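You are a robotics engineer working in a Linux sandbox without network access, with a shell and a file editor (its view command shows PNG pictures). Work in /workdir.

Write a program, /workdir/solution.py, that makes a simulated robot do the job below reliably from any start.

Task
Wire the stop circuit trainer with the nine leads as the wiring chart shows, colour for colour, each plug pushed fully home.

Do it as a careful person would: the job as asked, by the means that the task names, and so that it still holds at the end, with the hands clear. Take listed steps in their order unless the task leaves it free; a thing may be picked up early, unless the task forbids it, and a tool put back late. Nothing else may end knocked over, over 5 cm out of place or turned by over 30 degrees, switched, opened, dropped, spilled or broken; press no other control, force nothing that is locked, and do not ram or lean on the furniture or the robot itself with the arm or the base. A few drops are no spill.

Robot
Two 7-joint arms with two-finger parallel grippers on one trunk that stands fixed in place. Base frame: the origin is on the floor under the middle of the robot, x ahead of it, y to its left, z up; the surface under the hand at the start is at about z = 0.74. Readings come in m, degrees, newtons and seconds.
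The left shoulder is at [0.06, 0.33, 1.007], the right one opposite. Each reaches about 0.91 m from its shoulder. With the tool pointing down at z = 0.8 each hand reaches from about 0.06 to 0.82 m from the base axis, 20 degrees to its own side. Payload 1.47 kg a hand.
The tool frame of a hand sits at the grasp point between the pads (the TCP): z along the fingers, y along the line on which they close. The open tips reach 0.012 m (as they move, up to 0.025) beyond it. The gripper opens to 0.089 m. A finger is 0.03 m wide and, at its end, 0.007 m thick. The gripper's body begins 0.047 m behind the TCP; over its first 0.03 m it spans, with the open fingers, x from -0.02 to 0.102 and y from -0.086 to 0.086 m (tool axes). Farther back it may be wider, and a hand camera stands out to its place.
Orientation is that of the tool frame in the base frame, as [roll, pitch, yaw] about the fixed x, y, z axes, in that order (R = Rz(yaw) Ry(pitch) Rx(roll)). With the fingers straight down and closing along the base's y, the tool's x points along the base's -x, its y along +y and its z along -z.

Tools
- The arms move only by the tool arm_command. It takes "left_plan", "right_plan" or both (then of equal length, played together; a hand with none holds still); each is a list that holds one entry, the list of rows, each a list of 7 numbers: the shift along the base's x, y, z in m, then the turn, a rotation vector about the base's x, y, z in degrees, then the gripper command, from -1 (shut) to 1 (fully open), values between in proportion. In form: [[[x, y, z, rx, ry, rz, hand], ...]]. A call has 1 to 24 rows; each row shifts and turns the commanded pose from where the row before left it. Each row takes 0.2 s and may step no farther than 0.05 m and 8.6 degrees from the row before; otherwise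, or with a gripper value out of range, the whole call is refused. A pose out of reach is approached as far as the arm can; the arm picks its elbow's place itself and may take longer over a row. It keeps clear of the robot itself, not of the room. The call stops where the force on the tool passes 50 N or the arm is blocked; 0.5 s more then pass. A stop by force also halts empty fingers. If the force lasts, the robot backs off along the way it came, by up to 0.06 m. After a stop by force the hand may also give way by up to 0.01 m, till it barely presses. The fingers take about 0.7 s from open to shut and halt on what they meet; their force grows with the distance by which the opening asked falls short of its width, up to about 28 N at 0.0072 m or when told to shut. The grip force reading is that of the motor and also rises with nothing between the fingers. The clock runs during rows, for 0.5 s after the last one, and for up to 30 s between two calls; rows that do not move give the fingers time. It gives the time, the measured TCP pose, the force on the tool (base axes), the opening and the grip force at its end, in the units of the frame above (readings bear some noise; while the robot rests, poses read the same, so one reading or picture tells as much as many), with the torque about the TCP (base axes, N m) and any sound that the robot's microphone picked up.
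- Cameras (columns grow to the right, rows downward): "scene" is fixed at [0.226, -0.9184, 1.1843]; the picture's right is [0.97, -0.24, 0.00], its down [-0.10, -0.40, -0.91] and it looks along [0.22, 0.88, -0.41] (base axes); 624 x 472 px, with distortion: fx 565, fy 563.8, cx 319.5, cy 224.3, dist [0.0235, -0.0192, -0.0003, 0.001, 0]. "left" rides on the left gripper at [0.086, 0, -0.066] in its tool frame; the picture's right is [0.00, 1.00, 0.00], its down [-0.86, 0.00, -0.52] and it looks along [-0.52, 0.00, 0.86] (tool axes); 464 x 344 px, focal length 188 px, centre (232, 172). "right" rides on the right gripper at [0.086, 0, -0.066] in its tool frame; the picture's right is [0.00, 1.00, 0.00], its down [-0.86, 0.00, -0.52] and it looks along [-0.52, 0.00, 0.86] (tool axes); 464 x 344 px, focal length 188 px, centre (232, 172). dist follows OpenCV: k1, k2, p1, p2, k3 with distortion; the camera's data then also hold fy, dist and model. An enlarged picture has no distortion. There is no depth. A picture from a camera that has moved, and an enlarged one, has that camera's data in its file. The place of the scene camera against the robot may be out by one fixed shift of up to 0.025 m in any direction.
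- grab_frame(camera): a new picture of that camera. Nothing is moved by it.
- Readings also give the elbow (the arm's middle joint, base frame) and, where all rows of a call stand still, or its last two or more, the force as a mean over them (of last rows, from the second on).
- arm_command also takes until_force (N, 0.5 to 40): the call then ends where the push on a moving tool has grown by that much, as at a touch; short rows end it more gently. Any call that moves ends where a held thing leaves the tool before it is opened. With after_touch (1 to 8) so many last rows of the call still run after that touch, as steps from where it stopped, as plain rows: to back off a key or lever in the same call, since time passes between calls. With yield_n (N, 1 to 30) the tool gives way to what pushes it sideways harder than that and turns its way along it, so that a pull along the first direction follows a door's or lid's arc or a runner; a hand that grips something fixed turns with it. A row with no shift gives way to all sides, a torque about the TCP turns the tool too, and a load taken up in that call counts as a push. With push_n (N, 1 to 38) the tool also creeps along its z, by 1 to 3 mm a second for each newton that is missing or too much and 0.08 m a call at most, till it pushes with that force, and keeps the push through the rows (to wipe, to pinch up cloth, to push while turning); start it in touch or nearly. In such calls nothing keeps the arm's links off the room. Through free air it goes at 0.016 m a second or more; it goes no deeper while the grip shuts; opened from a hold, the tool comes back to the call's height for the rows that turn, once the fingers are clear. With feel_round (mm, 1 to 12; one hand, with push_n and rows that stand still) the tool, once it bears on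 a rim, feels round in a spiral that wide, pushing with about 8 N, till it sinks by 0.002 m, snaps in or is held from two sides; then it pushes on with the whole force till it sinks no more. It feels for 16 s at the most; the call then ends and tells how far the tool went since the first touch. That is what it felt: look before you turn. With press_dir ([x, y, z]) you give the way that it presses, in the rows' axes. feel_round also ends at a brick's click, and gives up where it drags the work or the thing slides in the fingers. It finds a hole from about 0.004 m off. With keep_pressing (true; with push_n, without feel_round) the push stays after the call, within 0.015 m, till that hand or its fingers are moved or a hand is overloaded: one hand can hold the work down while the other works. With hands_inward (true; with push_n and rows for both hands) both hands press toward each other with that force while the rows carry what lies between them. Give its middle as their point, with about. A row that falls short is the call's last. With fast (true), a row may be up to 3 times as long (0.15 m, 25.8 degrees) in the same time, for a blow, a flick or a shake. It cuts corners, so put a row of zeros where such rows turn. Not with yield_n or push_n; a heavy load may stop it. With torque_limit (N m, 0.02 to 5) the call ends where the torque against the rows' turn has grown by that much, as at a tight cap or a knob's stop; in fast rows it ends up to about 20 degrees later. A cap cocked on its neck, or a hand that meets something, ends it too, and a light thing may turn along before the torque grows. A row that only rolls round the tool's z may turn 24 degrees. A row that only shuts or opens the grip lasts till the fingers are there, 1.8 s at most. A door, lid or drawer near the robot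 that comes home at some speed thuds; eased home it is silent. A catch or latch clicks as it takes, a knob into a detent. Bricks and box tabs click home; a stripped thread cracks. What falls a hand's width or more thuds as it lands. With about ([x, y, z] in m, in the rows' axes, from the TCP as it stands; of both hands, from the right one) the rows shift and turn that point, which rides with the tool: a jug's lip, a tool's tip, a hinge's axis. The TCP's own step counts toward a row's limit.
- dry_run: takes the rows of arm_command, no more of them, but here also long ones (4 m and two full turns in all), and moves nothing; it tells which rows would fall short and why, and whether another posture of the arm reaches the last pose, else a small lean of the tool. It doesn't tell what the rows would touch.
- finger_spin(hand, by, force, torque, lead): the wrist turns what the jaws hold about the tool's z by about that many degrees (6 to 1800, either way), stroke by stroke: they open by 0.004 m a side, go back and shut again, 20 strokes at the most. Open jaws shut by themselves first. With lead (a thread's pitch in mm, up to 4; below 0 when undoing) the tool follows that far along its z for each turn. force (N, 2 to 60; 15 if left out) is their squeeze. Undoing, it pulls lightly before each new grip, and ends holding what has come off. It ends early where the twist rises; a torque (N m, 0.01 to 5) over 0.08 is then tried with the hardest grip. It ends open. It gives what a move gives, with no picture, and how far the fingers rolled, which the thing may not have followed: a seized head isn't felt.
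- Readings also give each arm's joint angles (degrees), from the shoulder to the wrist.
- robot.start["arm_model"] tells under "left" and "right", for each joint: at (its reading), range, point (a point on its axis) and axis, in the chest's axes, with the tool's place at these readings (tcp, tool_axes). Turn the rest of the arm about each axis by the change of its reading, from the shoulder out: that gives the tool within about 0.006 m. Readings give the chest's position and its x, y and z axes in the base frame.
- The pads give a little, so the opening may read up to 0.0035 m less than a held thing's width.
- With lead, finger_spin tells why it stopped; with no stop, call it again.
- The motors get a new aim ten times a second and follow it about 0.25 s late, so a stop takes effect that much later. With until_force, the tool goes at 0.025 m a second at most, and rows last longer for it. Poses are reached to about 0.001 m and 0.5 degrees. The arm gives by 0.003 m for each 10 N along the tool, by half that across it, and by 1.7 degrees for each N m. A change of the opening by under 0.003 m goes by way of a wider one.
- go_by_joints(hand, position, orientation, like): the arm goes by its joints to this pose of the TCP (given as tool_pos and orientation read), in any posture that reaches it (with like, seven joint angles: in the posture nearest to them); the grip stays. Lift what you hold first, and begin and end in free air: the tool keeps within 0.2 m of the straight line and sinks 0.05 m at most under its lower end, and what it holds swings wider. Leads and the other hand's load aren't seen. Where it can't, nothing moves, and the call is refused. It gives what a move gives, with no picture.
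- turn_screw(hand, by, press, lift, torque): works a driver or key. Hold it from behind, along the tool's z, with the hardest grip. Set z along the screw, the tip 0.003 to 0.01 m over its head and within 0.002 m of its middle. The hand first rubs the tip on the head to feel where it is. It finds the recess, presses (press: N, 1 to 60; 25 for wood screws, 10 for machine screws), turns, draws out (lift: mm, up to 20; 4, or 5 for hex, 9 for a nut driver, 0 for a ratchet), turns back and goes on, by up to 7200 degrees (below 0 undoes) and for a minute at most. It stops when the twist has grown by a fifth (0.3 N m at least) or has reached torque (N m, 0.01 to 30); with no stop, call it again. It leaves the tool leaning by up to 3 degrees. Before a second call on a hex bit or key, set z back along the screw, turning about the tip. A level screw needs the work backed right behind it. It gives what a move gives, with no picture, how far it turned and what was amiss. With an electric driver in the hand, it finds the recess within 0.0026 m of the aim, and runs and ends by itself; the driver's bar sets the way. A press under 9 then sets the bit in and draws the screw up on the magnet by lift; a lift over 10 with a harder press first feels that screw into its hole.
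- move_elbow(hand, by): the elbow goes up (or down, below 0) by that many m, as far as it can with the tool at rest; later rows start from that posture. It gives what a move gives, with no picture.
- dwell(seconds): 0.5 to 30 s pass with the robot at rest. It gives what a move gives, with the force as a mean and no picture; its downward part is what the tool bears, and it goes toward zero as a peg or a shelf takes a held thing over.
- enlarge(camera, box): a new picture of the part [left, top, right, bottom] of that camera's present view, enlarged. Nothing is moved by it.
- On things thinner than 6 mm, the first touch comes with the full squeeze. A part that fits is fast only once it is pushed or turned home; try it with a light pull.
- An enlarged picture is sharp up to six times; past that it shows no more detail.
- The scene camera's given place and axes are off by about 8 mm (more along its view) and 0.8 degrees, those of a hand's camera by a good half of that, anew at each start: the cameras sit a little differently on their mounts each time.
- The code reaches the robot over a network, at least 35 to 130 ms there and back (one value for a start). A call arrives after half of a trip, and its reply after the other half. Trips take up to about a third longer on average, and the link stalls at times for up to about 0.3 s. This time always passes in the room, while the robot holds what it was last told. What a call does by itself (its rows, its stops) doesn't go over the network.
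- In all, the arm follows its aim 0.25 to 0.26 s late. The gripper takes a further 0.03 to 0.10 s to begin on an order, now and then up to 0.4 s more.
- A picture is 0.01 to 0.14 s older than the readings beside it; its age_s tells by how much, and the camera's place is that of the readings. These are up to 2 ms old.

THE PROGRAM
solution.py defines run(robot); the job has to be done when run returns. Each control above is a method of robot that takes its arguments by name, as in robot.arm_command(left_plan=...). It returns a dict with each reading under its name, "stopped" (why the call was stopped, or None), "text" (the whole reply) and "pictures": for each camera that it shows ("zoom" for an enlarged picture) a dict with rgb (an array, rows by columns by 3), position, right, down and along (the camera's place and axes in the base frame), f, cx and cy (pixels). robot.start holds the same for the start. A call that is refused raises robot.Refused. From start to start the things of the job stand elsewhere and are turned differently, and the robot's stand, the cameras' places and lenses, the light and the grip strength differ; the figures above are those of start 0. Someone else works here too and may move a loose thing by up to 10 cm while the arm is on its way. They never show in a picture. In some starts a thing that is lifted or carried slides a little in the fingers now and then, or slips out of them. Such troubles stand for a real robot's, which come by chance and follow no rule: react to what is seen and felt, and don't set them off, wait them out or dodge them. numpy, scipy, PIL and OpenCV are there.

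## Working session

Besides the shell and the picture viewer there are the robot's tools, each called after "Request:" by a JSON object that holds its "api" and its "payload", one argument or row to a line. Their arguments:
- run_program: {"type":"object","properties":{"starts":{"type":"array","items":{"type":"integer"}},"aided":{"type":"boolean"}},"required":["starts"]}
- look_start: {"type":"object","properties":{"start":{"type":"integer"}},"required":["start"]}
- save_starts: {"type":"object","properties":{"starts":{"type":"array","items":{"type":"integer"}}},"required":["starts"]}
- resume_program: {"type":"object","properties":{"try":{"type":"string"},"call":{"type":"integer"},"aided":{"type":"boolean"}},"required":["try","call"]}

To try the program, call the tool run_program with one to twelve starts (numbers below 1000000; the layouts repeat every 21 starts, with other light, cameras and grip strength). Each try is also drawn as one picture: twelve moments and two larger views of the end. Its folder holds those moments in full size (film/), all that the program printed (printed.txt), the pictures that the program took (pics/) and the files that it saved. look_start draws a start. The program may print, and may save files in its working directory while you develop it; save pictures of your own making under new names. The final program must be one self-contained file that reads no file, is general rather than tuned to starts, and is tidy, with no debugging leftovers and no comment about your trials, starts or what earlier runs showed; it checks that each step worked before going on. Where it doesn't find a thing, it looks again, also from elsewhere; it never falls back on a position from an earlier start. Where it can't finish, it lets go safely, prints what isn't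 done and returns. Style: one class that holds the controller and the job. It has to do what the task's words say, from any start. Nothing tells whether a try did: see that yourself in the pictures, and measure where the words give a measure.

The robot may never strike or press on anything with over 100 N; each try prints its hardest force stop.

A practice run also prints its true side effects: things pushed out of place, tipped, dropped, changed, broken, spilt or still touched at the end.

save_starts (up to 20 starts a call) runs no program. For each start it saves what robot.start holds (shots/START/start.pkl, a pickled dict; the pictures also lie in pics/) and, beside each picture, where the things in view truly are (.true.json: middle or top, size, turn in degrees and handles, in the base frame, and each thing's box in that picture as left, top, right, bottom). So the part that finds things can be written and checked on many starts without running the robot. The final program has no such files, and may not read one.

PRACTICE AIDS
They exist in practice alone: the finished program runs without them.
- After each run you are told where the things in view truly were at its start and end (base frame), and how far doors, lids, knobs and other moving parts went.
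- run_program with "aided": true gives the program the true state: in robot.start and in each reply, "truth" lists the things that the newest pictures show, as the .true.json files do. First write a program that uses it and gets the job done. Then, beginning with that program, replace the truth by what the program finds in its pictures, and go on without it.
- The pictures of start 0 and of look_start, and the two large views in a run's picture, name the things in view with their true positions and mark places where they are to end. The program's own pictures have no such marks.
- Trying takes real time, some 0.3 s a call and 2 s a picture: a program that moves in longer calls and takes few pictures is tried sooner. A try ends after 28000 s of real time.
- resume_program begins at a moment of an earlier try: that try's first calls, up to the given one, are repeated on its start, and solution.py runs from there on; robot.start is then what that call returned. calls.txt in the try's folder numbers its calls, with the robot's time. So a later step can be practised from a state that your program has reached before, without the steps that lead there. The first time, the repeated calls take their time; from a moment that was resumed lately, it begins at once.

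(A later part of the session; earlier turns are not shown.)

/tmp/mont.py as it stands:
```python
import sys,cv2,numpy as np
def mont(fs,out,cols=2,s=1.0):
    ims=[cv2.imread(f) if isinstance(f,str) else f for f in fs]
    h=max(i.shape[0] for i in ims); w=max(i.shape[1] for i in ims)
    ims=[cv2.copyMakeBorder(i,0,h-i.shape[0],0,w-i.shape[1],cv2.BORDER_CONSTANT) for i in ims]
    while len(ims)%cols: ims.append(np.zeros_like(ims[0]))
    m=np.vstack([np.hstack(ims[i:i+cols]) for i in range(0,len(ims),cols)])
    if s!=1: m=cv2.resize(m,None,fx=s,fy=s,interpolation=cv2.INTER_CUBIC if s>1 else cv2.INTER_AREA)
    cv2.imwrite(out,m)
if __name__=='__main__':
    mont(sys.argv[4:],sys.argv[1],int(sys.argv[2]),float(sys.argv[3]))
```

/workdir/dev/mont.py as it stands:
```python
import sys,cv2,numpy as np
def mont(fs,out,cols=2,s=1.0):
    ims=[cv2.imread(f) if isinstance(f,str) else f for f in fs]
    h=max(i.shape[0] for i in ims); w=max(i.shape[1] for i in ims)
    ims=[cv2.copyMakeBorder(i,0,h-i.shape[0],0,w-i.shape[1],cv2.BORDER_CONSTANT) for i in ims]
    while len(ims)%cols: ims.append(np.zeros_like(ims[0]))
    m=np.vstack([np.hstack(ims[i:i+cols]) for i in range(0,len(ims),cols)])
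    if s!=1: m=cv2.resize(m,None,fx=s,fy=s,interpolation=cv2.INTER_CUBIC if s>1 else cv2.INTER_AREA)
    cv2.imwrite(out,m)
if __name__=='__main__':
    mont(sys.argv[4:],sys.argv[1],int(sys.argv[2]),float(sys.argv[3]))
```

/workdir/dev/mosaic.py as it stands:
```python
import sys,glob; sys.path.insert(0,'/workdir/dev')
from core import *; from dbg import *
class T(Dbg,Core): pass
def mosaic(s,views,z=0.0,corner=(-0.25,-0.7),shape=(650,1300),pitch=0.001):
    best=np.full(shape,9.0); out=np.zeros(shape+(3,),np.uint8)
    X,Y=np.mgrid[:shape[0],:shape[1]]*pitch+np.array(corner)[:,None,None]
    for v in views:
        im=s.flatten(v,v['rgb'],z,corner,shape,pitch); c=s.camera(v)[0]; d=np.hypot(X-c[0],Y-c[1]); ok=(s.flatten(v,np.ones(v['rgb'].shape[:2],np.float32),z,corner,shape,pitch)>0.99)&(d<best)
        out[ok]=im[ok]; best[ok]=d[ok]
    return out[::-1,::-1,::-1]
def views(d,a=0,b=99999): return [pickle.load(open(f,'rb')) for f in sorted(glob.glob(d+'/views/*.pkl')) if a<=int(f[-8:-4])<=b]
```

```bash
cd /workdir; sed -n 401,765p dev/job.py
```

```text
            early = self.touch(hand, held, rim, yaw)
            if early is None:
                return False
            if early < 0.0018:
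                break
        for ahead, aside in ((0, 0), (0.0015, 0), (-0.0015, 0), (0, 0.0015), (0, -0.0015), (0.003, 0), (-0.003, 0)):
            aim = place + ahead * self.heading(yaw) + aside * side
            self.move(hand, [self.carry_pose(held, aim + z * self.UP, yaw) for z in (0.005, 0.003)], step=0.004)
            self.trim(hand, held, aim + 0.0018 * self.UP)
            self.rise(hand, -0.009, step=0.0013, until_force=3.5)
            self.note("entered", self.point_of(hand, held) - place, self.force(hand))
            if not self.holding(hand, held):
                return False
            if self.FACE - self.point_of(hand, held)[2] > 0.0035:
                self.move(hand, self.carry_pose(held, aim - 0.021 * self.UP, yaw), step=0.002, until_force=8)
                self.note("pushed", self.point_of(hand, held) - place, self.force(hand))
                return True
            self.rise(hand, 0.004, step=0.004)
        return False

    def feel_top(self, hand, top):
        """How far above the pose top the shut fingers meet something; -1 if they meet nothing."""
        free = self.move(hand, top - np.r_[0.004 * self.UP, 0, 0, 0], step=0.002, until_force=2)
        return -1 if free else self.pose(hand)[2] - top[2]

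    def press_home(self, hand, socket, yaw):
        """Press on the plug with shut fingers unless it is home; gives how far it then stands proud."""
        top = np.r_[self.sockets[socket] + (self.BARREL + self.TIPS) * self.UP, yaw, 0, 0]
        lifted = lambda z: top + np.r_[z * self.UP, 0, 0, 0]
        self.move(hand, lifted(0.02), step=0.02)
        self.move(hand, opening=0.0)
        proud = self.feel_top(hand, top)
        for push in (22, 32):
            if proud < (0.0002 if push == 22 else 0.0008):
                break
            self.move(hand, rest=9, push_n=push)
            self.note("pressed", self.pose(hand) - top, self.force(hand))
            self.move(hand, lifted(0.016), rest=1)
            self.aim[hand] = self.measured(hand)
            self.move(hand, lifted(0.008), step=0.004)
            proud = self.feel_top(hand, top)
        self.note("proud", socket, proud)
        self.move(hand, lifted(0.025))
        return proud

    # ------------------------------------------------------------ carrying

    def bare_places(self, scene, hand):
        """Places on the table with a cost for laying a plug there."""
        spots = np.mgrid[-0.11:0.24:0.01, -0.55:0.45:0.01, 0:1].reshape(3, -1).T
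        spots = spots[self.solid(spots, 0.03) == 0]
        seen = sum(self.read(v, v["hidden"], spots, 9.0) < 0.005 for v in scene.views)
        room = cKDTree(np.vstack([scene.all[:, :2], np.full((12, 2), 9)])).query(spots[:, :2], 12)[0][:, -1].clip(0, 0.09)
        walls = sum(self.solid(spots, margin) > 0.01 for margin in (0.04, 0.05, 0.06, 0.07, 0.08))
        reach = np.linalg.norm((spots - self.arms[hand]["point"][0])[:, :2], axis=1)
        cost = -100 * room + 0.8 * walls + 3 * (seen < 2) + 60 * (-0.07 - spots[:, 0]).clip(0) + self.random.uniform(0, 0.5, len(spots))
        return spots, cost + 60 * (reach - 0.55).clip(0) + 100 * (0.29 - reach).clip(0) + 60 * (spots[:, 1] - 0.36).clip(0)

    def landing_spot(self, scene, hand, socket):
        """A bare place on the table for a lead's free plug, within the lead's reach of the socket."""
        spots, cost = self.bare_places(scene, hand)
        far = np.linalg.norm((spots - self.sockets[socket])[:, :2], axis=1)
        return spots[np.argmin(cost + 5 * far + 150 * (far - 0.27).clip(0))]

    def outlet_cost(self, socket, way, anchor):
        """How bad a way it is for the cable to leave a socket: it is to keep off the others and run to the near edge."""
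        place = self.sockets[socket]
        empty = np.array([p for n, p in self.sockets.items() if n not in self.seated and n != socket] + [[9, 9, 9]])
        blocked = self.solid(place + np.arange(0.015, 0.045, 0.005)[:, None] * way, 0.004).max() > 0.045
        cost = 6 * np.exp(-(self.apart(empty, place, way, 0.1) / 0.02) ** 2).sum() + 2 * blocked
        return cost + 2 * way[0] * (len(self.seated) < 16) - way @ self.unit((anchor - place) * [1, 1, 0])

    def lift_free(self, hand, spot):
        """Lift the held lead till it hangs free over the spot."""
        here, shoulder, paths = self.aimed(hand), self.arms[hand]["point"][0], []
        away = (here[:3] - shoulder) * [1, 1, 0]
        low = np.r_[here[:2], 0.14, here[3:]]
        for top, far in ((0.54, 0.6), (0.54, 0.5), (0.5, 0.55), (0.5, 0.42)):
            above = shoulder + self.unit(away) * np.clip(np.linalg.norm(away), 0.3, far)
            for tilt, turn in ((0, 0), (30, 0), (55, 0), (30, 40), (30, -40)):
                first = self.wrap(self.bearing(away) + turn - here[3])
                for yaw in here[3] + np.array([first, first - 360 * np.sign(first)]):
                    high = np.r_[above[:2], top, yaw, tilt, 0]
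                    end = yaw + self.wrap(self.bearing(spot - shoulder) - self.bearing(away))
                    paths.append([here, low, (low + high) / 2, high, np.r_[spot[:2], top, end, tilt, 0]])
        strain = self.follow(hand, np.tile(self.joints(hand), (len(paths), 1)), np.array(paths))[1]
        path = paths[int(np.argmin(strain.clip(0.7) + 0.003 * np.arange(len(paths))))]
        self.note("lift", strain.min(), np.round(path[3], 2))
        return strain.min() < 1.1 and self.move(hand, path[1:4], until_force=5) and self.move(hand, path[4], step=0.02, rest=4)

    def swing_to(self, hand, paths, costs, high):
        """Turn the hand at a high place and go on to where the best of the paths begins; gives its number, or None."""
        shoulder = self.arms[hand]["point"][0]
        away = (high - shoulder) * [1, 1, 0]
        high = high + self.unit(away) * max(0, 0.3 - np.linalg.norm(away))
        paths = np.array([np.vstack([np.r_[high, path[0][3], 0, 0], path]) for path in paths])
        q, strain = self.plan(hand, paths)
        total = costs + 2 * strain + 0.7 * np.abs(q[:, 6] - self.joints(hand)[6]) + 99 * (strain >= 1)
        for k in np.argsort(total)[:3]:
            if strain[k] < 1 and self.reach(hand, paths[k, 0], q[k], sag=0.05, step=0.02):
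                return k if self.foresee(hand, paths[k, 1:])[1] and self.move(hand, paths[k, 1], step=0.02) else None
        self.note("no swing", strain.min(), self.aimed(hand), np.degrees(self.joints(hand)).round())
        return None

    def put_down(self, hand, held, spot):
        """Lay what is held on the table, at the spot if the arm gets there, and let go."""
        self.note("put down", self.width(hand))
        if self.width(hand) > 0.0012:
            self.rise(hand, max(0, self.HOVER - self.pose(hand)[2]), step=0.02, until_force=5)
            if spot is not None:
                paths = [[np.r_[spot[:2], z, yaw, 0, 0] for z in (0.13, 0.03)] for yaw in self.aimed(hand)[3] + np.arange(0, 360, 45)]
                self.swing_to(hand, paths, 0, np.r_[spot[:2], 0.18])
            here = self.aimed(hand)
            low = np.r_[here[:2], self.lowest_tips(here * [1, 1, 1, 1, 0, 0], 0.03, 0.005) + self.TIPS + 0.005, here[3], 0, 0]
            if self.travel(hand, low + np.r_[0.06 * self.UP, 0, 0, 0], step=0.02):
                self.move(hand, low, step=0.004, until_force=2)
        self.let_go(hand, 0.03)
        return False

    def lay_out(self, grip, scene, tether):
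        """Take a lead by its cable and lay its plug on a bare place."""
        hand, slack = grip.hand, grip.mark[2]
        held = self.take(hand, grip)
        if held is None:
            return False
        self.spot = spot = self.landing_spot(scene, hand, grip.socket if tether is None else tether.socket)
        if tether:
            tail = self.sockets[tether.socket]
            free = self.rise(hand, max(0, self.HOVER - 0.03 - self.pose(hand)[2]), until_force=5)
        else:
            spots, cost = self.bare_places(scene, hand)
            tail = spots[np.argmin(cost + 60 * np.abs(np.linalg.norm(spots - spot, axis=1) - 0.24))]
            free = self.lift_free(hand, tail) and self.rise(hand, self.LEAD - slack - self.pose(hand)[2], step=0.015)
        self.note("lay out", free, spot, tail, self.width(hand))
        if not free or not self.holding(hand, held):
            return self.put_down(hand, held, None)
        way = self.unit((spot - tail) * [1, 1, 0])
        high, low = spot - 0.03 * way + (slack + 0.08) * self.UP, spot - 0.85 * slack * way
        low[2] = self.solid(low, 0.03) + 0.05
        if tether:
            high, low = (tail + self.unit(p - tail) * min(np.linalg.norm(p - tail), self.LEAD - slack - 0.04) for p in (high, low))
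            high[2], low[2] = max(high[2], 0.12), max(low[2], self.solid(low, 0.03) + 0.05)
        turns = np.arange(-160, 161, 40)
        paths = [[np.r_[high, yaw, 0, 0], np.r_[low, yaw, 0, 0]] for yaw in self.bearing(-way) + grip.turn + turns]
        k = self.swing_to(hand, paths, np.abs(turns) / 40, (self.aimed(hand)[:3] + high) / 2)
        if k is not None:
            self.move(hand, paths[k][1], step=0.005, until_force=3)
        here = self.aimed(hand)
        self.move(hand, np.r_[here[:2], self.lowest_tips(here, 0.02, 0.005) + self.TIPS + 0.006, here[3:]], step=0.005, until_force=2)
        self.let_go(hand)
        self.peek(hand, spot, 0.6)
        return k is not None

    def plug_in(self, grip, scene, tether):
        """Take a plug, turn it upright and put it into its socket."""
        hand, socket, place = grip.hand, grip.socket, self.sockets[grip.socket]
        held = self.take(hand, grip)
        if held is None:
            return False
        if tether:
            anchor, self.spot = tether.rear + 0.04 * tether.outlet, self.landing_spot(scene, hand, tether.socket)
            free = self.rise(hand, self.HOVER - self.pose(hand)[2], until_force=5)
        else:
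            anchor = self.spot = self.landing_spot(scene, hand, socket)
            free = self.lift_free(hand, self.spot)
            self.peek(hand, self.pose(hand)[:3] - 0.25 * self.UP, 0.8)
            free = free and self.rise(hand, 0.40 - self.pose(hand)[2], step=0.015)
        self.note("spot", self.spot, free, self.width(hand))
        if not free or not self.holding(hand, held):
            return self.put_down(hand, held, None)
        high = np.r_[anchor[:2] + 0.3 * (place - anchor)[:2], 0.3]
        if not self.upright(held):
            stations = self.stations(scene, (anchor, place))[:20]
            if tether:
                high = np.r_[(anchor + stations[0].place)[:2] / 2, 0.24]
            k = self.swing_to(hand, [self.pivot_path(held, s)[[0, 1, 6, 11]] for s in stations], np.array([s.cost for s in stations]), high)
            self.note("station", k, k is not None and stations[k])
            if k is None or not self.holding(hand, held) or not self.pivot(hand, held, stations[k]):
                return self.put_down(hand, held, self.spot)
        bearings = np.arange(0, 360, 15)
        yaws = bearings + np.degrees(np.arctan2(held.outlet[1], held.outlet[0]))
        paths = [[self.carry_pose(held, place + d * self.heading(yaw) + z * self.UP, yaw) for d, z in ((0.045, 0.07), (0, 0))] for yaw in yaws]
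        k = self.swing_to(hand, paths, np.array([self.outlet_cost(socket, way, anchor) for way in self.heading(bearings)]), high - 0.03 * self.UP)
        self.note("outlet", k is not None and bearings[k])
        if k is None or not self.holding(hand, held) or not self.insert(hand, held, socket, yaws[k]) and self.holding(hand, held):
            self.peek(hand, place, 0.2)
            return self.put_down(hand, held, self.spot)
        outlet = self.unit(self.axes(self.pose(hand)) @ held.outlet * [1, 1, 0])
        self.move(hand, opening=0.02)
        self.rise(hand, 0.025, step=0.01)
        proud = self.press_home(hand, socket, yaws[k])
        if proud > -0.003:
            self.seated[socket] = Record(colour=grip.colour, rear=place + (self.BARREL + max(proud, 0)) * self.UP, axis=-self.UP,
                                         outlet=outlet, socket=socket, home=proud < 0.001, checked=False)
        self.rise(hand, self.HOVER + 0.02 - self.pose(hand)[2], opening=self.SPAN)
        self.peek(hand, place, 0.5)
        return socket in self.seated

    # ------------------------------------------------------------ the job

    def colour_of(self, socket):
        return next(self.COLOURS.index(lead[0]) for lead in self.WIRING if socket in lead[1:])

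    def mate_of(self, socket):
        return next(lead[3 - lead.index(socket)] for lead in self.WIRING if socket in lead[1:])

    def choices(self, scene, plug, marks, socket, extra):
        """The best grip on a plug and the best on its cable, with an extra cost."""
        direct = plug and self.best_grip(self.plug_grips(scene, plug), socket)
        cable = self.best_grip(self.cable_grips(scene, self.colour_of(socket), marks), socket)
        found = [(extra + more, g) for more, g in ((0, direct), (7, cable)) if g]
        for more, grip in found:
            grip.marks, grip.extra = marks, more
        return [g for _, g in found]

    def attempt(self, grips, scene, tether):
        """Go through the most promising grips till one is borne out by a close look, and use it."""
        grips = sorted(grips, key=lambda g: g.cost + g.extra)[:4]
        self.note("choices", *[self.told(g) for g in grips])
        self.stalls += 1
        for k, guess in enumerate(grips):
            grip = self.refine(guess)
            rival = min([g.cost + g.extra for g in grips[k + 1:]] + [np.inf])
            if grip and grip.cost < (10 if grip.plug else 25) + 2 * self.stalls and \
                    (grip.cost < guess.cost + 3 or grip.cost + guess.extra < rival + 3):
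                done = self.plug_in(grip, scene, tether) if grip.plug else self.lay_out(grip, scene, tether)
                self.note("RESULT", "plug" if grip.plug else "cable", grip.socket, done)
                self.failures += [] if done else [grip.point]
                self.stalls = 0 if grip.socket in self.seated else self.stalls - 0.5 * done
                return
            self.failures.append(guess.point)

    def disorder(self, lead):
        """How much a lead's cable would lie in the way of the sockets still empty."""
        empty = np.array([p for n, p in self.sockets.items() if n not in self.seated and n not in lead[1:]] or [[9, 9, 9]])
        return sum((np.exp(-((empty[:, 1] - y) / 0.06) ** 2) * (empty[:, 0] < x - 0.01)).sum() for x, y, _ in map(self.sockets.get, lead[1:]))

    def wired_paths(self, scene, colour):
        """The runs of the cables of a colour that are plugged in at both ends."""
        plugs = [p for n, p in self.seated.items() if p.colour == colour and self.mate_of(n) in self.seated]
        return [self.trace(scene, p, [])[1][0] for p in plugs]

    def begin_lead(self, leads):
        """Choose among the leads still to do the one that comes best, and work on its first plug."""
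        leads = list({lead[0]: lead for lead in leads[::-1]}.values())
        least = min(map(self.disorder, leads))
        leads = [lead for lead in leads if self.disorder(lead) < least + 3 + self.stalls]
        scene = self.survey([self.colour_of(lead[1]) for lead in leads], [(0.07, y, 0) for y in self.ZONES])
        grips = []
        for lead in leads:
            colour, extra = self.colour_of(lead[1]), 3 * (self.disorder(lead) - least)
            plugs = [p for p in scene.plugs if p.colour == colour and p.quality > 0.5]
            for plug in plugs:
                others = [p for p in plugs if p is not plug]
                doubts, paths = self.trace(scene, plug, others)
                k = doubts.argmin()
                buried = self.burial(scene, colour, paths[k])
                stuck = k < len(others) and others[k].axis[2] < -0.94
                self.note("lead", lead, plug.centre.round(3), "doubt %.0f buried %.1f" % (doubts[k], buried), k < len(others) and others[k].centre.round(3))
                grips += self.choices(scene, plug, self.marks_on(paths[k]), lead[1], extra + 5 * buried + 9 * stuck + 12 * max(0, 0.75 - plug.quality))
            if self.stalls or not plugs:
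                grips += self.choices(scene, None, self.loose_marks(scene, colour, self.wired_paths(scene, colour)), lead[1], extra + 15)
        self.bystanders = scene.plugs
        self.attempt(grips, scene, None)

    def partner(self, scene, tether):
        """The loose plug of the lead whose other plug is in, or None if that isn't clear, and marks on its cable."""
        plugs = [p for p in scene.plugs if np.linalg.norm(p.centre - tether.rear) < self.LEAD]
        alone = sum(self.colour_of(n) == tether.colour and n not in self.seated for n in self.sockets) == 1
        outward, paths = self.trace(scene, tether, plugs)
        found = []
        for plug, doubt, path in zip(plugs, outward, paths):
            doubts, back = self.trace(scene, plug, [tether] + [p for p in plugs if p is not plug])
            marks = self.marks_on(path, True) if doubt < doubts[[0, -1]].min() else self.marks_on(back[-int(doubts[-1] < doubts[0])])
            odds = min(doubt, doubts[0], 60) - np.r_[doubts[1:-1], 60].min()
            stayed = any(p.colour == plug.colour and np.linalg.norm(p.centre - plug.centre) < 0.012 for p in self.bystanders)
            suspicion = 0.3 * max(0, odds + 20) + 8 * stayed + 30 * max(0, np.linalg.norm(plug.centre - self.spot) - 0.15)
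            found.append((suspicion + 20 * max(0, 0.65 - plug.quality), plug, marks))
            self.note("partner?", plug.centre, plug.quality, doubt, doubts.round(), stayed, found[-1][0])
        found.sort(key=lambda f: f[0])
        rivals = [f[0] for f in found if np.linalg.norm(f[1].centre - found[0][1].centre) > 0.02]
        if found and (alone or found[0][0] < min([11] + [r - 4 for r in rivals])):
            return found[0][1:]
        return None, self.marks_on(paths[-1], True)

    def finish_lead(self, tether, socket):
        """Work on the loose plug of the lead whose other plug is in."""
        place = self.sockets[tether.socket]
        centres = [(0.04, place[1] + y, 0) for y in (-0.2, 0.2)] if self.stalls >= 1 else [(0.35 * place + 0.65 * self.spot) * [0.6, 1, 0]]
        scene = self.survey([tether.colour], centres)
        plug, marks = self.partner(scene, tether)
        grips = self.choices(scene, plug, [m for m in marks if m[2] < 0.14 + 0.04 * self.stalls], socket, 0)
        if plug is not None or self.stalls >= 1:
            self.attempt(grips, scene, tether)
        else:
            self.stalls += 1

    def reseat(self, plug):
        """Draw out a plug that isn't home, and put it in again."""
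        place, tether = self.sockets[plug.socket], self.seated.get(self.mate_of(plug.socket))
        scene = self.survey([], [place * [0, 1, 0]])
        del self.seated[plug.socket]
        plug.centre, plug.margin = plug.rear + 0.015 * plug.axis, 1
        grip = self.best_grip(self.plug_grips(scene, plug), plug.socket)
        self.note("RESEAT", plug.socket, self.told(grip))
        if not grip or not self.plug_in(grip, scene, tether):
            self.failures.append(plug.centre)
            self.check(plug)

    def check(self, plug):
        """Feel whether a plug is still in its socket and home, and press it home if need be."""
        hand = min(self.HANDS, key=lambda h: max(self.service[h, plug.socket], 0.6) - 0.1 * (h == self.working))
        place = self.sockets[plug.socket]
        self.engage(hand)
        yaws = self.bearing(place - self.arms[hand]["point"][0]) + np.array([0, 45, -45, 90, -90])
        q, strain = self.plan(hand, np.array([[np.r_[place[:2], z, yaw, 0, 0] for z in (0.15, 0.085)] for yaw in yaws]))
        k, plug.checked = np.argmin(strain.clip(0.6)), True
        self.seated[plug.socket] = plug
        if self.reach(hand, np.r_[place[:2], 0.15, yaws[k], 0, 0], q[k]):
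            proud = self.press_home(hand, plug.socket, yaws[k])
            plug.home, plug.rear = proud < 0.001, place + (self.BARREL + max(proud, 0)) * self.UP
            if proud < -0.003:
                del self.seated[plug.socket]
            self.rise(hand, 0.15 - self.pose(hand)[2])

    def next_step(self):
        """Do the next thing that the job needs; false once there is none."""
        amiss = [p for p in self.seated.values() if not p.home]
        half = [n for n in self.seated if self.mate_of(n) not in self.seated]
        leads = [lead for lead in self.WIRING if lead[1] not in self.seated and lead[2] not in self.seated]
        unchecked = [p for p in self.seated.values() if not p.checked]
        self.note("=====", len(self.seated), list(self.seated)[-2:], "stalls", self.stalls)
        if amiss:
            self.reseat(amiss[0])
        elif half:
            self.finish_lead(self.seated[half[0]], self.mate_of(half[0]))
        elif leads:
            self.begin_lead(leads)
        else:
            for plug in sorted(unchecked, key=lambda p: (p.rear[1], p.rear[0])):
                self.check(plug)
        return bool(amiss or half or leads or unchecked)

    def wire(self):
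        for _ in range(self.TRIES):
            if not self.next_step():
                break

    def run(self):
        self.start()
        self.learn_print(self.set_up())
        self.rate_hands()
        self.wire()
        for hand in self.HANDS:
            self.park(hand)

    def show(self, scene):
        pass

    def peek(self, hand, point, span):
        pass

    def told(self, g):
        return g and "<%s %s %s %s %s c%.1f+%.1f>" % (
            self.COLOURS[g.colour], "plug" if g.plug else "cable%.0f" % (1000 * g.mark[2]), g.socket, g.hand, (g.point * 1000).round().astype(int), g.cost, getattr(g, "extra", 0))
```

```bash
cd /workdir/dev; for f in rig.py dbg.py vis.py t_b.py t_l.py t_h.py t_f.py t_p.py t_g.py t_k.py log.sh; do echo "#### $f"; cat $f; done; ls ../runs; df -h /workdir; nproc; free -g
```

```text
#### rig.py
import sys; sys.path.insert(0,'/workdir/dev')
from job import *; from dbg import *
import vis, traceback
class T(Dbg,Job):
    def show(s,scene):
        os.makedirs('scenes',exist_ok=True)
        hi=scene.low[:2]+np.array(scene.votes.shape[1:])*s.CELL
        px=0.001 if hi[1]-scene.low[1]>0.4 else 0.0005
        cv2.imwrite('scenes/%04d.png'%s.ncalls,vis.top(s,scene,px=px,lo=scene.low[:2],hi=hi))
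        s.note('scene',[v['call'] for v in scene.views][::4],' '.join('(%.0f,%.0f,%.0f q%.0f m%.0f)'%(*p.centre*1000,p.quality*100,p.margin*100) for p in scene.plugs))
    def peek(s,hand,point,span): s.side(point,span)
def go(robot,minutes,state=None,steps=999):
    import importlib,time as tm
    t0=tm.time(); stamp=lambda:os.path.exists('/workdir/dev/RELOAD') and os.path.getmtime('/workdir/dev/RELOAD')
    last=stamp()
    if state: s=T.load(state,robot)
    else:
        s=T(robot); s.start(); s.learn_print(s.set_up()); s.rate_hands()
    errors=0
    for n in range(steps):
        if tm.time()-t0>60*minutes or os.path.exists('STOP') or os.path.exists('/workdir/dev/STOP') or errors>2: break
        if stamp()!=last:
            last=stamp()
            for m in ('core','see','job','dbg','vis','rig'): importlib.reload(sys.modules[m])
            s.__class__=sys.modules['rig'].T; s.note('RELOADED')
        s.dump('step_%04d.pkl'%s.ncalls)
        try:
            if not s.next_step(): s.note('FINISHED'); break
        except Exception:
            s.note('ERROR',traceback.format_exc()); errors+=1
            for h in s.HANDS:
                if s.opening[h]<0.05: s.let_go(h)
    for h in s.HANDS: s.park(h)
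    s.dump('end.pkl'); print(len(s.seated),'seated; wall min',round((tm.time()-t0)/60),'cpu',round(tm.process_time()))
#### dbg.py
import pickle, time, numpy as np, os
np.set_printoptions(precision=4,suppress=True,linewidth=220)
class Dbg:
    """mixin: log to log.txt, keep views"""
    def note(self,*w):
        with open('log.txt','a') as f: print('[%4d %6.1f %5.0f]'%(getattr(self,'ncalls',0),self.reading.get('time_s',0),time.process_time()),*w,file=f)
    def extra(self):
        return [l[:200] for l in self.reading['text'].split('\n') if not l.startswith(('left_','right_','chest','time','stops so')) and 'allow a turn' not in l]
    def command(self,hand,rows,**o):
        ok=super().command(hand,rows,**o); self.ncalls=getattr(self,'ncalls',0)+1
        e=self.extra()
        if e or getattr(self,'verbose',0): self.note('  cmd',hand,len(rows),o or '',self.pose(hand).round(4),'w',self.width(hand),'F',self.force(hand).round(1),np.degrees(self.joints(hand)).round(0) if getattr(self,'verbose',0)>1 else '',e or '')
        return ok
    def jump(self,hand,q):
        ok=super().jump(hand,q); self.ncalls=getattr(self,'ncalls',0)+1
        e=self.extra()
        if e or getattr(self,'verbose',0): self.note('  jump',hand,ok,self.pose(hand).round(3),np.degrees(self.joints(hand)).round(0),e or '')
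        return ok
    def picture(self,hand,box):
        v=super().picture(hand,box); self.ncalls=getattr(self,'ncalls',0)+1; v['call']=self.ncalls
        os.makedirs('views',exist_ok=True); pickle.dump({k:x for k,x in v.items() if k!='rgb'}|{'rgb':v['rgb']},open('views/%04d.pkl'%self.ncalls,'wb'))
        return v
    def dump(self,name=None):
        d={k:v for k,v in self.__dict__.items() if k not in('robot',)}
        d['reading']={k:v for k,v in self.reading.items() if k!='pictures'}
        pickle.dump(d,open(name or 'state_%04d.pkl'%self.ncalls,'wb'))
    @classmethod
    def load(cls,path,robot=None):
        s=cls.__new__(cls); s.__dict__.update(pickle.load(open(path,'rb'))); s.robot=robot
        if robot is not None and 'left_tool_pos' in robot.start: s.reading=robot.start
        return s
    def side(self,p,span=0.12):
        c=self.scene_cam; w=self.turn@np.array(p[:3])+self.origin-np.array(c['position'])
        z=w@c['along']; u=c['cx']+c['f']*(w@c['right'])/z; v=c['cy']+c['f']*(w@c['down'])/z; h=np.clip(c["f"]*span/z/2,52,310)
        u=np.clip(u,h,624-h); v=np.clip(v,h*.756,472-h*.756)
        im=self.robot.enlarge(camera='scene',box=[int(u-h),int(v-h*.756),int(u+h),int(v+h*.756)])['pictures']['zoom']
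        self.ncalls+=1; os.makedirs('views',exist_ok=True)
        import cv2
        pickle.dump(dict(rgb=cv2.resize(im['rgb'],(464,344)),call=self.ncalls,hand='scene'),open('views/%04d.pkl'%self.ncalls,'wb'))
    @property
    def scene_cam(self):
        k=int(os.getcwd().split('start')[-1])%21
        return pickle.load(open('/workdir/shots/%d/start.pkl'%k,'rb'))['pictures']['scene']
#### vis.py
import sys,glob,json,time; sys.path.insert(0,'/workdir/dev')
from see import *; from dbg import *; from mont import mont
from mosaic import mosaic, views
BGR=[(0,220,255),(0,200,0),(255,80,0),(0,0,255),(255,0,255)]
def likeim(v):
    im=np.einsum('khw,kc->hwc',v['like'],np.array(BGR,float)); im[v['hidden']>1]=60; im[v['murky']]=im[v['murky']]*0.3+40
    return im.clip(0,255).astype(np.uint8)
def draw(s,v,plugs=(),lines=()):
    im=v['rgb'][...,::-1].copy(); P=lambda p:(s.project(v,p).clip(-9999,9999)*16).astype(np.int32)
    for p in plugs:
        for q in P(s.contour(s.camera(v)[0],p.rear,p.axis)[0]): cv2.circle(im,tuple(q),16,(255,255,255),-1,shift=4)
        cv2.polylines(im,[P(np.array([p.rear+.048*p.axis,p.rear+.021*p.axis,p.rear+.021*p.axis+.015*p.outlet]))],False,(255,255,0),1,shift=4)
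    for l in lines: cv2.polylines(im,[P(l)],False,(255,255,255),1,shift=4)
    return im
def top(s,scene,lines=(),px=0.001,lo=(-0.2,-0.62),hi=(0.36,0.52)):
    sh=np.ceil((np.array(hi)-lo)/px).astype(int); im=np.full((*sh,3),40,np.uint8)
    P=lambda p:np.round((np.array(hi)-np.asarray(p)[...,:2])/px).astype(np.int32)[...,::-1]
    for b in (s.PANEL,s.RAIL): cv2.rectangle(im,tuple(P([b[0],b[2]])),tuple(P([b[1],b[3]])),(80,80,80),-1)
    for q in s.sockets.values(): cv2.circle(im,tuple(P(q)),int(0.008/px),(20,20,20),-1)
    pts=np.vstack([np.c_[p,np.full(len(p),k)] for k,p in enumerate(scene.points)]); pts=pts[np.argsort(pts[:,2])]
    u=P(pts); ok=(u>=0).all(1)&(u[:,0]<sh[1]-4)&(u[:,1]<sh[0]-4); col=np.array(BGR)[pts[:,3].astype(int)]*np.clip(0.45+pts[:,2:3]*9,0,1)
    n=int(round(s.CELL/px))
    for i in range(n):
        for j in range(n): im[u[ok,1]+i,u[ok,0]+j]=col[ok]
    for p in scene.plugs:
        cv2.polylines(im,[P([p.rear+.048*p.axis,p.rear,p.rear+.021*p.axis,p.rear+.021*p.axis+.015*p.outlet])],False,(255,255,255),1); cv2.circle(im,tuple(P(p.rear)),3,(255,255,255))
        cv2.putText(im,'%d'%(p.quality*100),tuple(P(p.centre)+[8,-8]),0,0.35,(255,255,255))
    for l in lines: cv2.polylines(im,[np.ascontiguousarray(P(l))],False,(255,255,255),1)
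    return im
#### t_b.py
from vis import *
class T(Dbg,See):
    def note(s,*a): pass
def truth(s,k):
    T_={}
    for f in glob.glob('/workdir/shots/%d/pics/*.true.json'%(k%21)):
        j=json.load(open(f)); j=j if isinstance(j,list) else j.get('things',j)
        for t in j:
            if 'plug' in t['name']: T_[(t['name'],tuple(t['centre']))]=t
    return [(s.COLOURS.index(n.split()[0]),s.turn.T@(np.array(m)-s.origin),t) for (n,m),t in T_.items()]
def load(k,run='015'):
    d='/workdir/runs/%s_start%d'%(run,k); n=T.load(d+'/setup.pkl').ncalls; V=views(d,n+1)
    if run!='008': return T.load(d+'/setup.pkl'),V
    if not os.path.exists(d+'/cal.pkl'):
        s=T.load(d+'/end.pkl'); s.calibrate(views(d),0.003); s.learn_print(views(d,0,n)); s.dump(d+'/cal.pkl')
    return T.load(d+'/cal.pkl'),V
if __name__=='__main__':
  ims=[]
  for k in map(int,sys.argv[2:]):
    s,V=load(k,sys.argv[1])
    t=time.time(); [s.study(v) for v in V]; t1=time.time(); sc=s.carve(V,np.array([-1,-1]),np.array([1,1])); t2=time.time(); s.find_plugs(sc); t3=time.time()
    out=[]
    for c,m,tt in truth(s,k):
        e=[(np.linalg.norm(p.rear+0.024*p.axis+0.0045*p.outlet-m),i) for i,p in enumerate(sc.plugs) if p.colour==c]
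        out.append('%s%.0f'%('ygbrk'[c],min(e)[0]*1000 if e else 999))
    print(k,'t %.1f %.1f %.1f'%(t1-t,t2-t1,t3-t2),[sum(p.colour==c for p in sc.plugs) for c in range(5)],' '.join(out),'| q',' '.join('%s%.0f/%.0f'%('ygbrk'[p.colour],p.quality*100,p.margin*100) for p in sc.plugs if p.quality<0.75 or p.margin<0.25))
    ims.append(top(s,sc,lo=(-0.2,-0.58),hi=(0.33,0.48)))
  mont(ims[:2],'/workdir/pics/a.png',1)
#### t_l.py
# crops round black plugs: rgb | black like
from rig import *
import glob,json,t_b
from mosaic import views
from mont import mont
def sets():
    for k in (0,1,2,4,5,7):
        d='/workdir/runs/025_start%d'%k; s=T.load(sorted(glob.glob(d+'/step*.pkl'))[0]); yield k,s,[v for v in views(d,s.ncalls+1,s.ncalls+36) if v['hand']!='scene'][:12]
    for k in (3,6,8,9,11,14,15):
        s,V=t_b.load(k,'008'); s.__class__=T; s.learn_print(views('/workdir/runs/008_start%d'%k,0,20)); yield k,s,V
if __name__=='__main__':
  ims=[]
  for k,s,V in sets():
    P=[m for c,m,t in t_b.truth(s,k) if c==4]
    if not P: continue
    p=np.mean(P,0); v=min(V,key=lambda v:np.abs(s.project(v,p)-(232,172)).max()); s.study(v); u=s.project(v,p).astype(int).clip((110,75),(354,269))
    crop=lambda im:im[u[1]-75:u[1]+75,u[0]-110:u[0]+110]
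    l=(v['like'][4]*255).astype(np.uint8); l=np.dstack([l,l*~v['murky'],l*~v['murky']]); l[...,1]|=(v['like'][:4].max(0)>0.5)*np.uint8(70)
    ims+=[crop((255*(v['rgb'][...,::-1]/255.)**0.75).astype(np.uint8)),crop(l)]
  mont(ims,'/workdir/pics/a.png',4,1.5)
#### t_h.py
# offline: begin_lead on a stored survey
from rig import *
import t_b,sys
class O(T):
    def note(s,*a): print(*a)
    def show(s,sc): pass
    def survey(s,colours,centres): return s.model_of(s.V,colours,np.array([-1,-1]),np.array([1,1]))
    def attempt(s,grips,scene,tether):
        print(*[s.told(g) for g in sorted(grips,key=lambda g:g.cost+g.extra)[:6]],sep='\n'); s.sc=scene
for k in map(int,sys.argv[2:]):
    s,V=t_b.load(k,sys.argv[1]); s.__class__=O; s.V=V; s.start(); t=time.time(); s.rate_hands(); print(k,{n:(round(s.service['left',n],1),round(s.service['right',n],1)) for n in 'DHEKRP'})
    s.begin_lead(list(s.WIRING)); print(time.time()-t)
    cv2.imwrite('/workdir/pics/a.png',vis.top(s,s.sc))
#### t_f.py
# t_f.py RUN:call[:n] ... : the scene at that call with its last views
from vis import *
ims=[]
for d in sys.argv[1:]:
    d,c,*n=d.split(':'); d='/workdir/runs/'+d; c=int(c); V=[v for v in views(d,c-30,c) if v['hand']!='scene']
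    sc=cv2.imread(d+'/scenes/%04d.png'%c); f=min(464/sc.shape[1],344/sc.shape[0])
    ims+=[V[-int(k)]['rgb'][...,::-1] for k in (n[0].split(',') if n else (1,3))]+[cv2.resize(sc,None,fx=f,fy=f,interpolation=cv2.INTER_AREA)]
mont(ims,'/workdir/pics/a.png',3,0.95)
#### t_p.py
# t_p.py RUN a b cols scale : scene-camera peeks
from vis import *
a=sys.argv; ims=[]
for v in views('/workdir/runs/'+a[1],int(a[2]),int(a[3])):
    if v['hand']=='scene':
        im=v['rgb'][...,::-1].copy(); cv2.putText(im,str(v['call']),(4,22),0,0.8,(255,0,255),2); ims.append(im)
mont(ims,'/workdir/pics/a.png',int(a[4]),float(a[5]))
#### t_g.py
from vis import *
ims=[]
for a in sys.argv[3:]:
    r,cs=a.split(':')
    for c in map(int,cs.split(',')):
        v=pickle.load(open('/workdir/runs/%s/views/%04d.pkl'%(r,c),'rb')); im=v['rgb'][...,::-1].copy()
        if sys.argv[2][-1]=='c': im=im[:,120:344]
        im=np.ascontiguousarray((255*(im/255.)**0.7).astype(np.uint8)); cv2.putText(im,str(c),(4,22),0,0.8,(255,0,255),2); ims.append(im)
mont(ims,'/workdir/pics/a.png',int(sys.argv[1]),float(sys.argv[2].rstrip('c')))
#### t_k.py
from rig import *
import glob
from mosaic import views
from mont import mont
ims=[]
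for a in sys.argv[1:]:
    r,c0,c1=a.split(':'); d='/workdir/runs/'+r; s=T.load(sorted(glob.glob(d+'/step*.pkl'))[0]); V=[v for v in views(d,int(c0),int(c1)) if v['hand']!='scene']
    ims.append(vis.mosaic(s,V,0.01,(-0.05,-0.47),(500,1500),0.00064))
mont([(255*(i/255.)**0.75).astype(np.uint8) for i in ims],'/workdir/pics/a.png',1)
#### log.sh
#!/bin/bash
# log.sh RUN_DIR [from to width] : compact log
grep -vE "the force on the tool changed|^\[.*\] (lead|calibrated|trainer|scene|lift |pressed|closed 0.012|pushed)|heard: snap" /workdir/runs/$1/log.txt | awk -v a=${2:-0} -v b=${3:-99999} '{n=substr($0,2,4)+0} /^\[/{on=(n>=a&&n<=b)} on' | sed -E 's/^\[ *([0-9]+) +([0-9]+)\.[0-9] +[0-9]+\]/\1/; s/  +/ /g; s/\[ /[/g; s/namespace//; s/array//g; s/np.float64//g; s/([0-9]\.[0-9]{4})[0-9]+/\1/g; s/([1-9]\.[0-9])[0-9]+/\1/g; s/([ [-])0\./\1./g' | cut -c1-${4:-150}
004_start0
005_start0
006_start0
006_start21
006_start42
007_start0
007_start10
007_start13
008_start1
008_start11
008_start14
008_start15
008_start2
008_start3
008_start4
008_start5
008_start6
008_start7
008_start8
008_start9
009_start1
010_start1
011_start1
012_start1
013_start1
014_start1
015_start1
015_start4
016_start1
017_start1
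018_start1
019_start1
020_start1
021_start1
022_start1
022_start4
023_start1
023_start2
023_start4
023_start7
024_start0
024_start1
024_start2
024_start4
025_start0
025_start1
025_start2
025_start4
025_start5
025_start7
Filesystem      Size  Used Avail Use% Mounted on
/dev/vda        252G  3.1G   79G   4% /
2
               total        used        free      shared  buff/cache   available
Mem:               3           0           3           0           0           3
Swap:              0           0           0
```

View /workdir/start0/pics/000_scene.png

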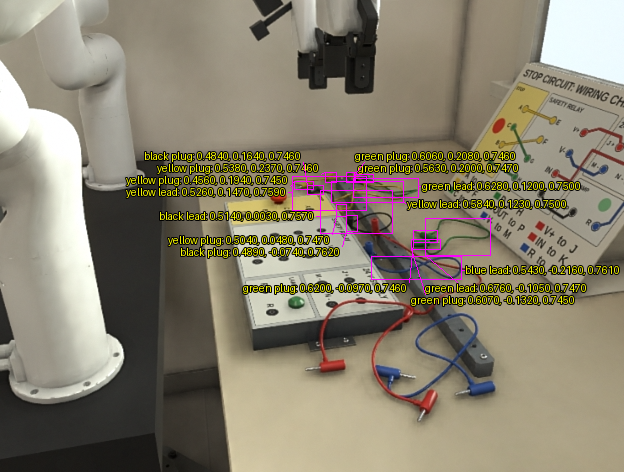

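```bash
cd /workdir/dev; rm -f ../pics/a.png; python t_k.py 025_start1:30:70 025_start4:30:70; ls ../runs/025_start1 ../runs/025_start1/scenes; ./log.sh 025_start1 0 300 170
```

```text
../runs/025_start1:
calls.txt
end.pkl
film
film.png
log.txt
pics
printed.txt
scenes
solution.py
step_0040.pkl
step_0121.pkl
step_0133.pkl
step_0162.pkl
step_0210.pkl
step_0228.pkl
step_0247.pkl
step_0267.pkl
step_0298.pkl
step_0326.pkl
step_0356.pkl
step_0375.pkl
step_0394.pkl
views

../runs/025_start1/scenes:
0070.png
0080.png
0133.png
0152.png
0162.png
0181.png
0193.png
0228.png
0247.png
0267.png
0287.png
0298.png
0316.png
0326.png
0345.png
0356.png
0375.png
0394.png
0413.png
0424.png
40 ===== 0 [] stalls 0
70 choices <green plug D left [110 40 39] c0.7+5.6> <blue plug R right [-38 -379 6] c8.0+1.5> <blue plug R right [-53 -340 5] c9.1+1.5> <blue cable37 R right [-70 -398 3]
80 refined <green plug D left [110 40 38] c3.4+0.0>
87 descended [.0007 .0006 .0002 -.1469 . .1 ] [-.6001 -.3998 . ] False
93 spot [-.11 .36 . ] True .0127
96 outlet 165
102 cover 0 [0, 26, 0, 0, 0] 98
102 hold [.9 -.3 12.6] angle [-1.3 -.1] tip [-.2 -.4 60.6] .66 [. 1. . . .3]
104 touch [-.0005 .0001 .0015] [.2999 -.2001 .7 ]
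105 hold [-.8 -.2 14.1] angle [-.3 -.2] tip [-1.1 -.4 62.1] .67 [. 1. . . .3]
108 entered [.0004 .0004 -.006 ] [.3004 1.3 .2 ]
118 proud D -.0012
121 RESULT plug D True
121 ===== 1 ['D'] stalls 0
133 partner? [-.0515 .1638 .0389] .5869 2895.8 [1661. 632. 1174. 60.] False 9.0
133 partner? [.0632 .3029 .0148] .6097 4948.7 [875. 686. 655. 61.] False 7.7
133 partner? [-.0499 .1774 .0501] .4444 2934.3 [929. 490. 464. 49.] False 11.5
133 ===== 1 ['D'] stalls 1
152 partner? [.0687 .3026 .0057] .6893 1303.1 [2489. 1212. 43.] True 15.1
152 partner? [-.0511 .1654 .0396] .4886 1059.3 [871. 1659. 59.] False 10.9408
152 choices <green cable177 H left [-43 147 80] c10.7+7.0>
162 refined <green cable157 H left [-48 161 66] c103.8+0.0>
162 ===== 1 ['D'] stalls 2
181 partner? [-.0511 .165 .0399] .5384 54.1 [1459. 864. 1295. 952. 56.] False 8.1
181 partner? [-.0491 .1564 .0511] .4313 53.8 [3030. 2139. 864. 971. 70.] False 10.5779
181 partner? [.15 .3558 .0157] .6385 836.9 [1379. 482. 486. 20. 33.] False 21.5
181 partner? [.0691 .3033 .0045] .8155 238.7 [2461. 1196. 1143. 20. 33.] True 27.1
181 choices <green cable208 H left [-196 200 3] c10.6+7.0>
193 refined <green cable208 H left [-197 200 3] c9.6+0.0>
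199 descended [. -.0004 . .175 -. . ] [-.2001 -.3999 .6 ] False
200 closed .0026
202 lay out True [-.11 .36 . ] [-.12 .09 .0347] .0026
210 RESULT cable H True
210 ===== 1 ['D'] stalls 2.5
228 partner? [.0684 .3034 .0034] .7263 2902.2 [2122. 1921. 1435. 1588. 71.] True 15.1
228 partner? [.1598 .3593 .0053] .7610 4331.6 [2325. 118. 1123. 1214. 31.] True 17.5
228 partner? [-.0584 .1629 .0426] .6190 2199.3 [3210. 505. 454. 1921. 70.] False 8.3
228 partner? [-.0509 .1611 .0511] .4482 2099.1 [1367. 52. 46. 516. 59.] False 16.0
228 choices
228 ===== 1 ['D'] stalls 3.5
247 partner? [.0691 .3031 .006 ] .7766 1540.1492 [2313. 42.] True 15.1
247 choices
247 ===== 1 ['D'] stalls 4.5
267 partner? [.0686 .3027 .0052] .7523 1179.0 [2483. 18. 1162. 35.] True 27.6
267 partner? [.1598 .3591 .0043] .6407 2271.7 [1346. 27. 426. 31.] True 27.6
267 partner? [-.0533 .1574 .0537] .4285 1383.8 [1200. 44. 71. 56.] False 17.1
267 choices
267 ===== 1 ['D'] stalls 5.5
287 partner? [.0688 .3029 .0051] .7169 2054.0 [2492. 19. 1288. 36.] True 27.4
287 partner? [.1596 .3591 .0059] .8333 3536.2 [1418. 23. 526. 31.] True 28.7
287 partner? [-.0586 .1629 .0419] .6037 1613.8 [938. 1531. 2098. 58.] False 8.6
287 choices <green cable167 H left [-44 147 72] c23.2+7.0>
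298 refined None
298 ===== 1 ['D'] stalls 6.5
```

View /workdir/pics/a.png

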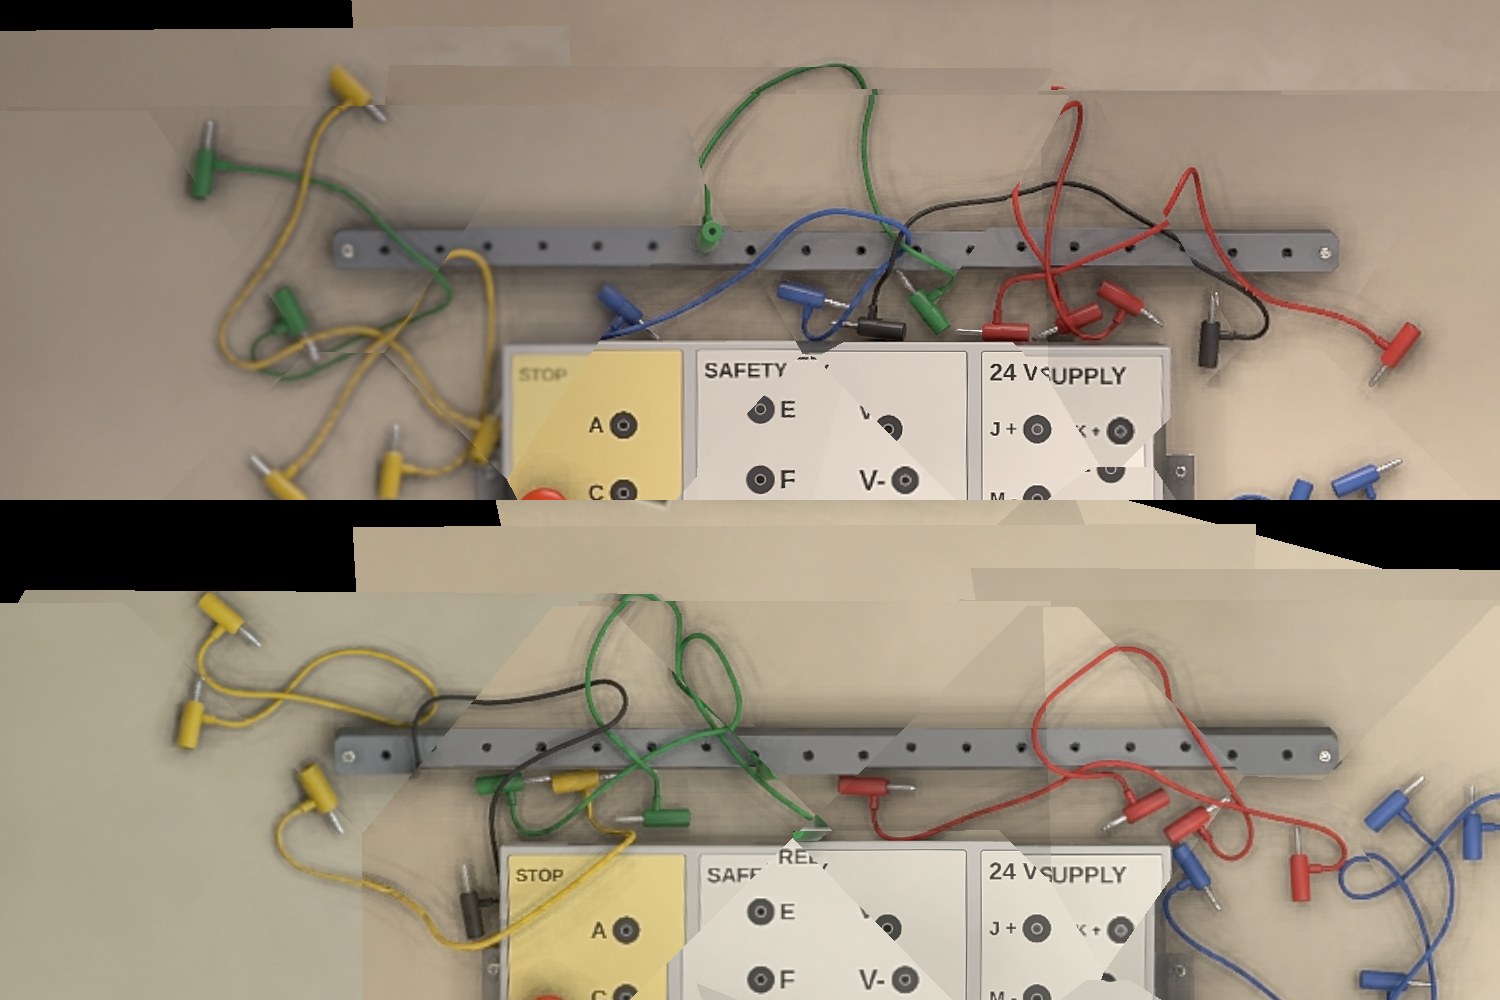

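```bash
cd /workdir/runs; head -5 025_start2/calls.txt | cut -c1-200; grep -E "=====|choices|refined|descended|spot|station|pivoted|outlet|cover|touch|entered|proud|RESULT|calibrated" 025_start2/log.txt | cut -c1-50 | head -64 | paste - - ; python - <<'E'
import os,glob
f=sorted(glob.glob('/workdir/runs/025_start2/views/*.pkl')); t0=os.path.getmtime(f[0])
print(' '.join('%d:%.0f'%(int(x[-8:-4]),os.path.getmtime(x)-t0) for x in f[:110]))
E
```

```text
1 5.2 s arm_command
2 7.3 s arm_command
3 7.3 s enlarge
4 10.0 s arm_command
5 10.1 s enlarge
[  20   26.6     3] calibrated [16, 10, 16, 14, 4,	[  42   56.0     7] calibrated [16, 10, 16, 14, 4,
[  42   56.0     9] calibrated [16, 10, 16, 14, 4,	[  42   56.0    14] ===== 0 [] stalls 0
[  76   98.7    39] choices <blue plug R right [  	[  88  135.3    40] refined <blue plug R right [  
[  94  148.6    40] descended [0.0009 0.0001 0.000	[ 100  176.5    40] spot [-0.07 -0.4   0.  ] True 
[ 102  181.5    40] station 0 namespace(place=arra	[ 105  188.7    40] pivoted True [-0.1001 -1.2    
[ 109  195.9    40] outlet 315	[ 115  200.3    41] cover 0 [0, 0, 25, 0, 0] 111
[ 117  205.1    41] touch [-0.0001 -0.0006 -0.0009	[ 122  211.3    41] entered [ 0.0001 -0.0001 -0.00
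[ 132  225.7    41] proud R -0.0007062540833814857	[ 135  227.6    41] RESULT plug R True
[ 135  227.6    41] ===== 1 ['R'] stalls 0	[ 147  239.1    44] choices <blue plug N right [-1
[ 156  250.7    45] refined <blue plug N right [-1	[ 162  261.3    45] descended [ 0.0004  0.0001 -0.
[ 165  268.6    45] spot [-0.06 -0.44  0.  ] True 	[ 168  273.3    45] station 0 namespace(place=arra
[ 171  280.8    46] pivoted True [-0.4001 -1.8    	[ 176  286.6    46] outlet 195
[ 182  291.0    46] cover 0 [0, 0, 0, 0, 0] 178	[ 184  295.6    46] touch [ 0.0003 -0.     -0.0011
[ 188  300.9    47] entered [ 0.0004 -0.0007 -0.00	[ 198  314.6    47] proud N -0.0005062540833815077
[ 201  316.3    47] RESULT plug N True	[ 201  316.3    47] ===== 2 ['R', 'N'] stalls 0
[ 234  349.2    63] choices <green plug D left [11	[ 243  373.4    64] refined <green plug D left [11
[ 251  380.3    66] refined <green cable37 D left 	[ 257  390.8    66] descended [ 0.0001 -0.0003  0.
[ 271  434.5    67] RESULT cable D True	[ 271  434.5    67] ===== 2 ['R', 'N'] stalls 0.5
[ 304  468.9    92] choices <green plug D left [-6	[ 317  506.5    93] refined <green plug D left [-6
[ 324  519.4    93] descended [-0.0004  0.0005  0.	[ 330  547.3    93] spot [-0.1   0.26  0.  ] True 
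[ 330  547.3    94] station None False	[ 340  561.9    94] RESULT plug D False
3:0 5:3 7:7 9:11 12:15 15:18 18:22 20:24 25:34 28:38 31:44 33:47 36:52 39:55 42:57 45:87 47:90 50:94 53:98 56:102 59:106 61:108 63:111 68:118 70:120 73:123 76:127 81:205 84:210 86:212 88:215 99:282 111:321 113:324 115:326 135:360 138:364 141:367 144:370 147:373 150:380 153:382 156:386 178:450 180:454 182:457 201:489 203:492 206:495 208:497 211:499 214:503 217:506 219:508 221:510 226:515 228:517 231:520 234:523 237:552 239:554 241:556 243:558 245:562 247:564 249:566 251:568 271:652 274:656 277:660 280:664 282:666 285:669 287:671 289:675 291:678 295:685 298:689 301:695 304:698 309:752 311:754 314:758 317:760 329:814
```

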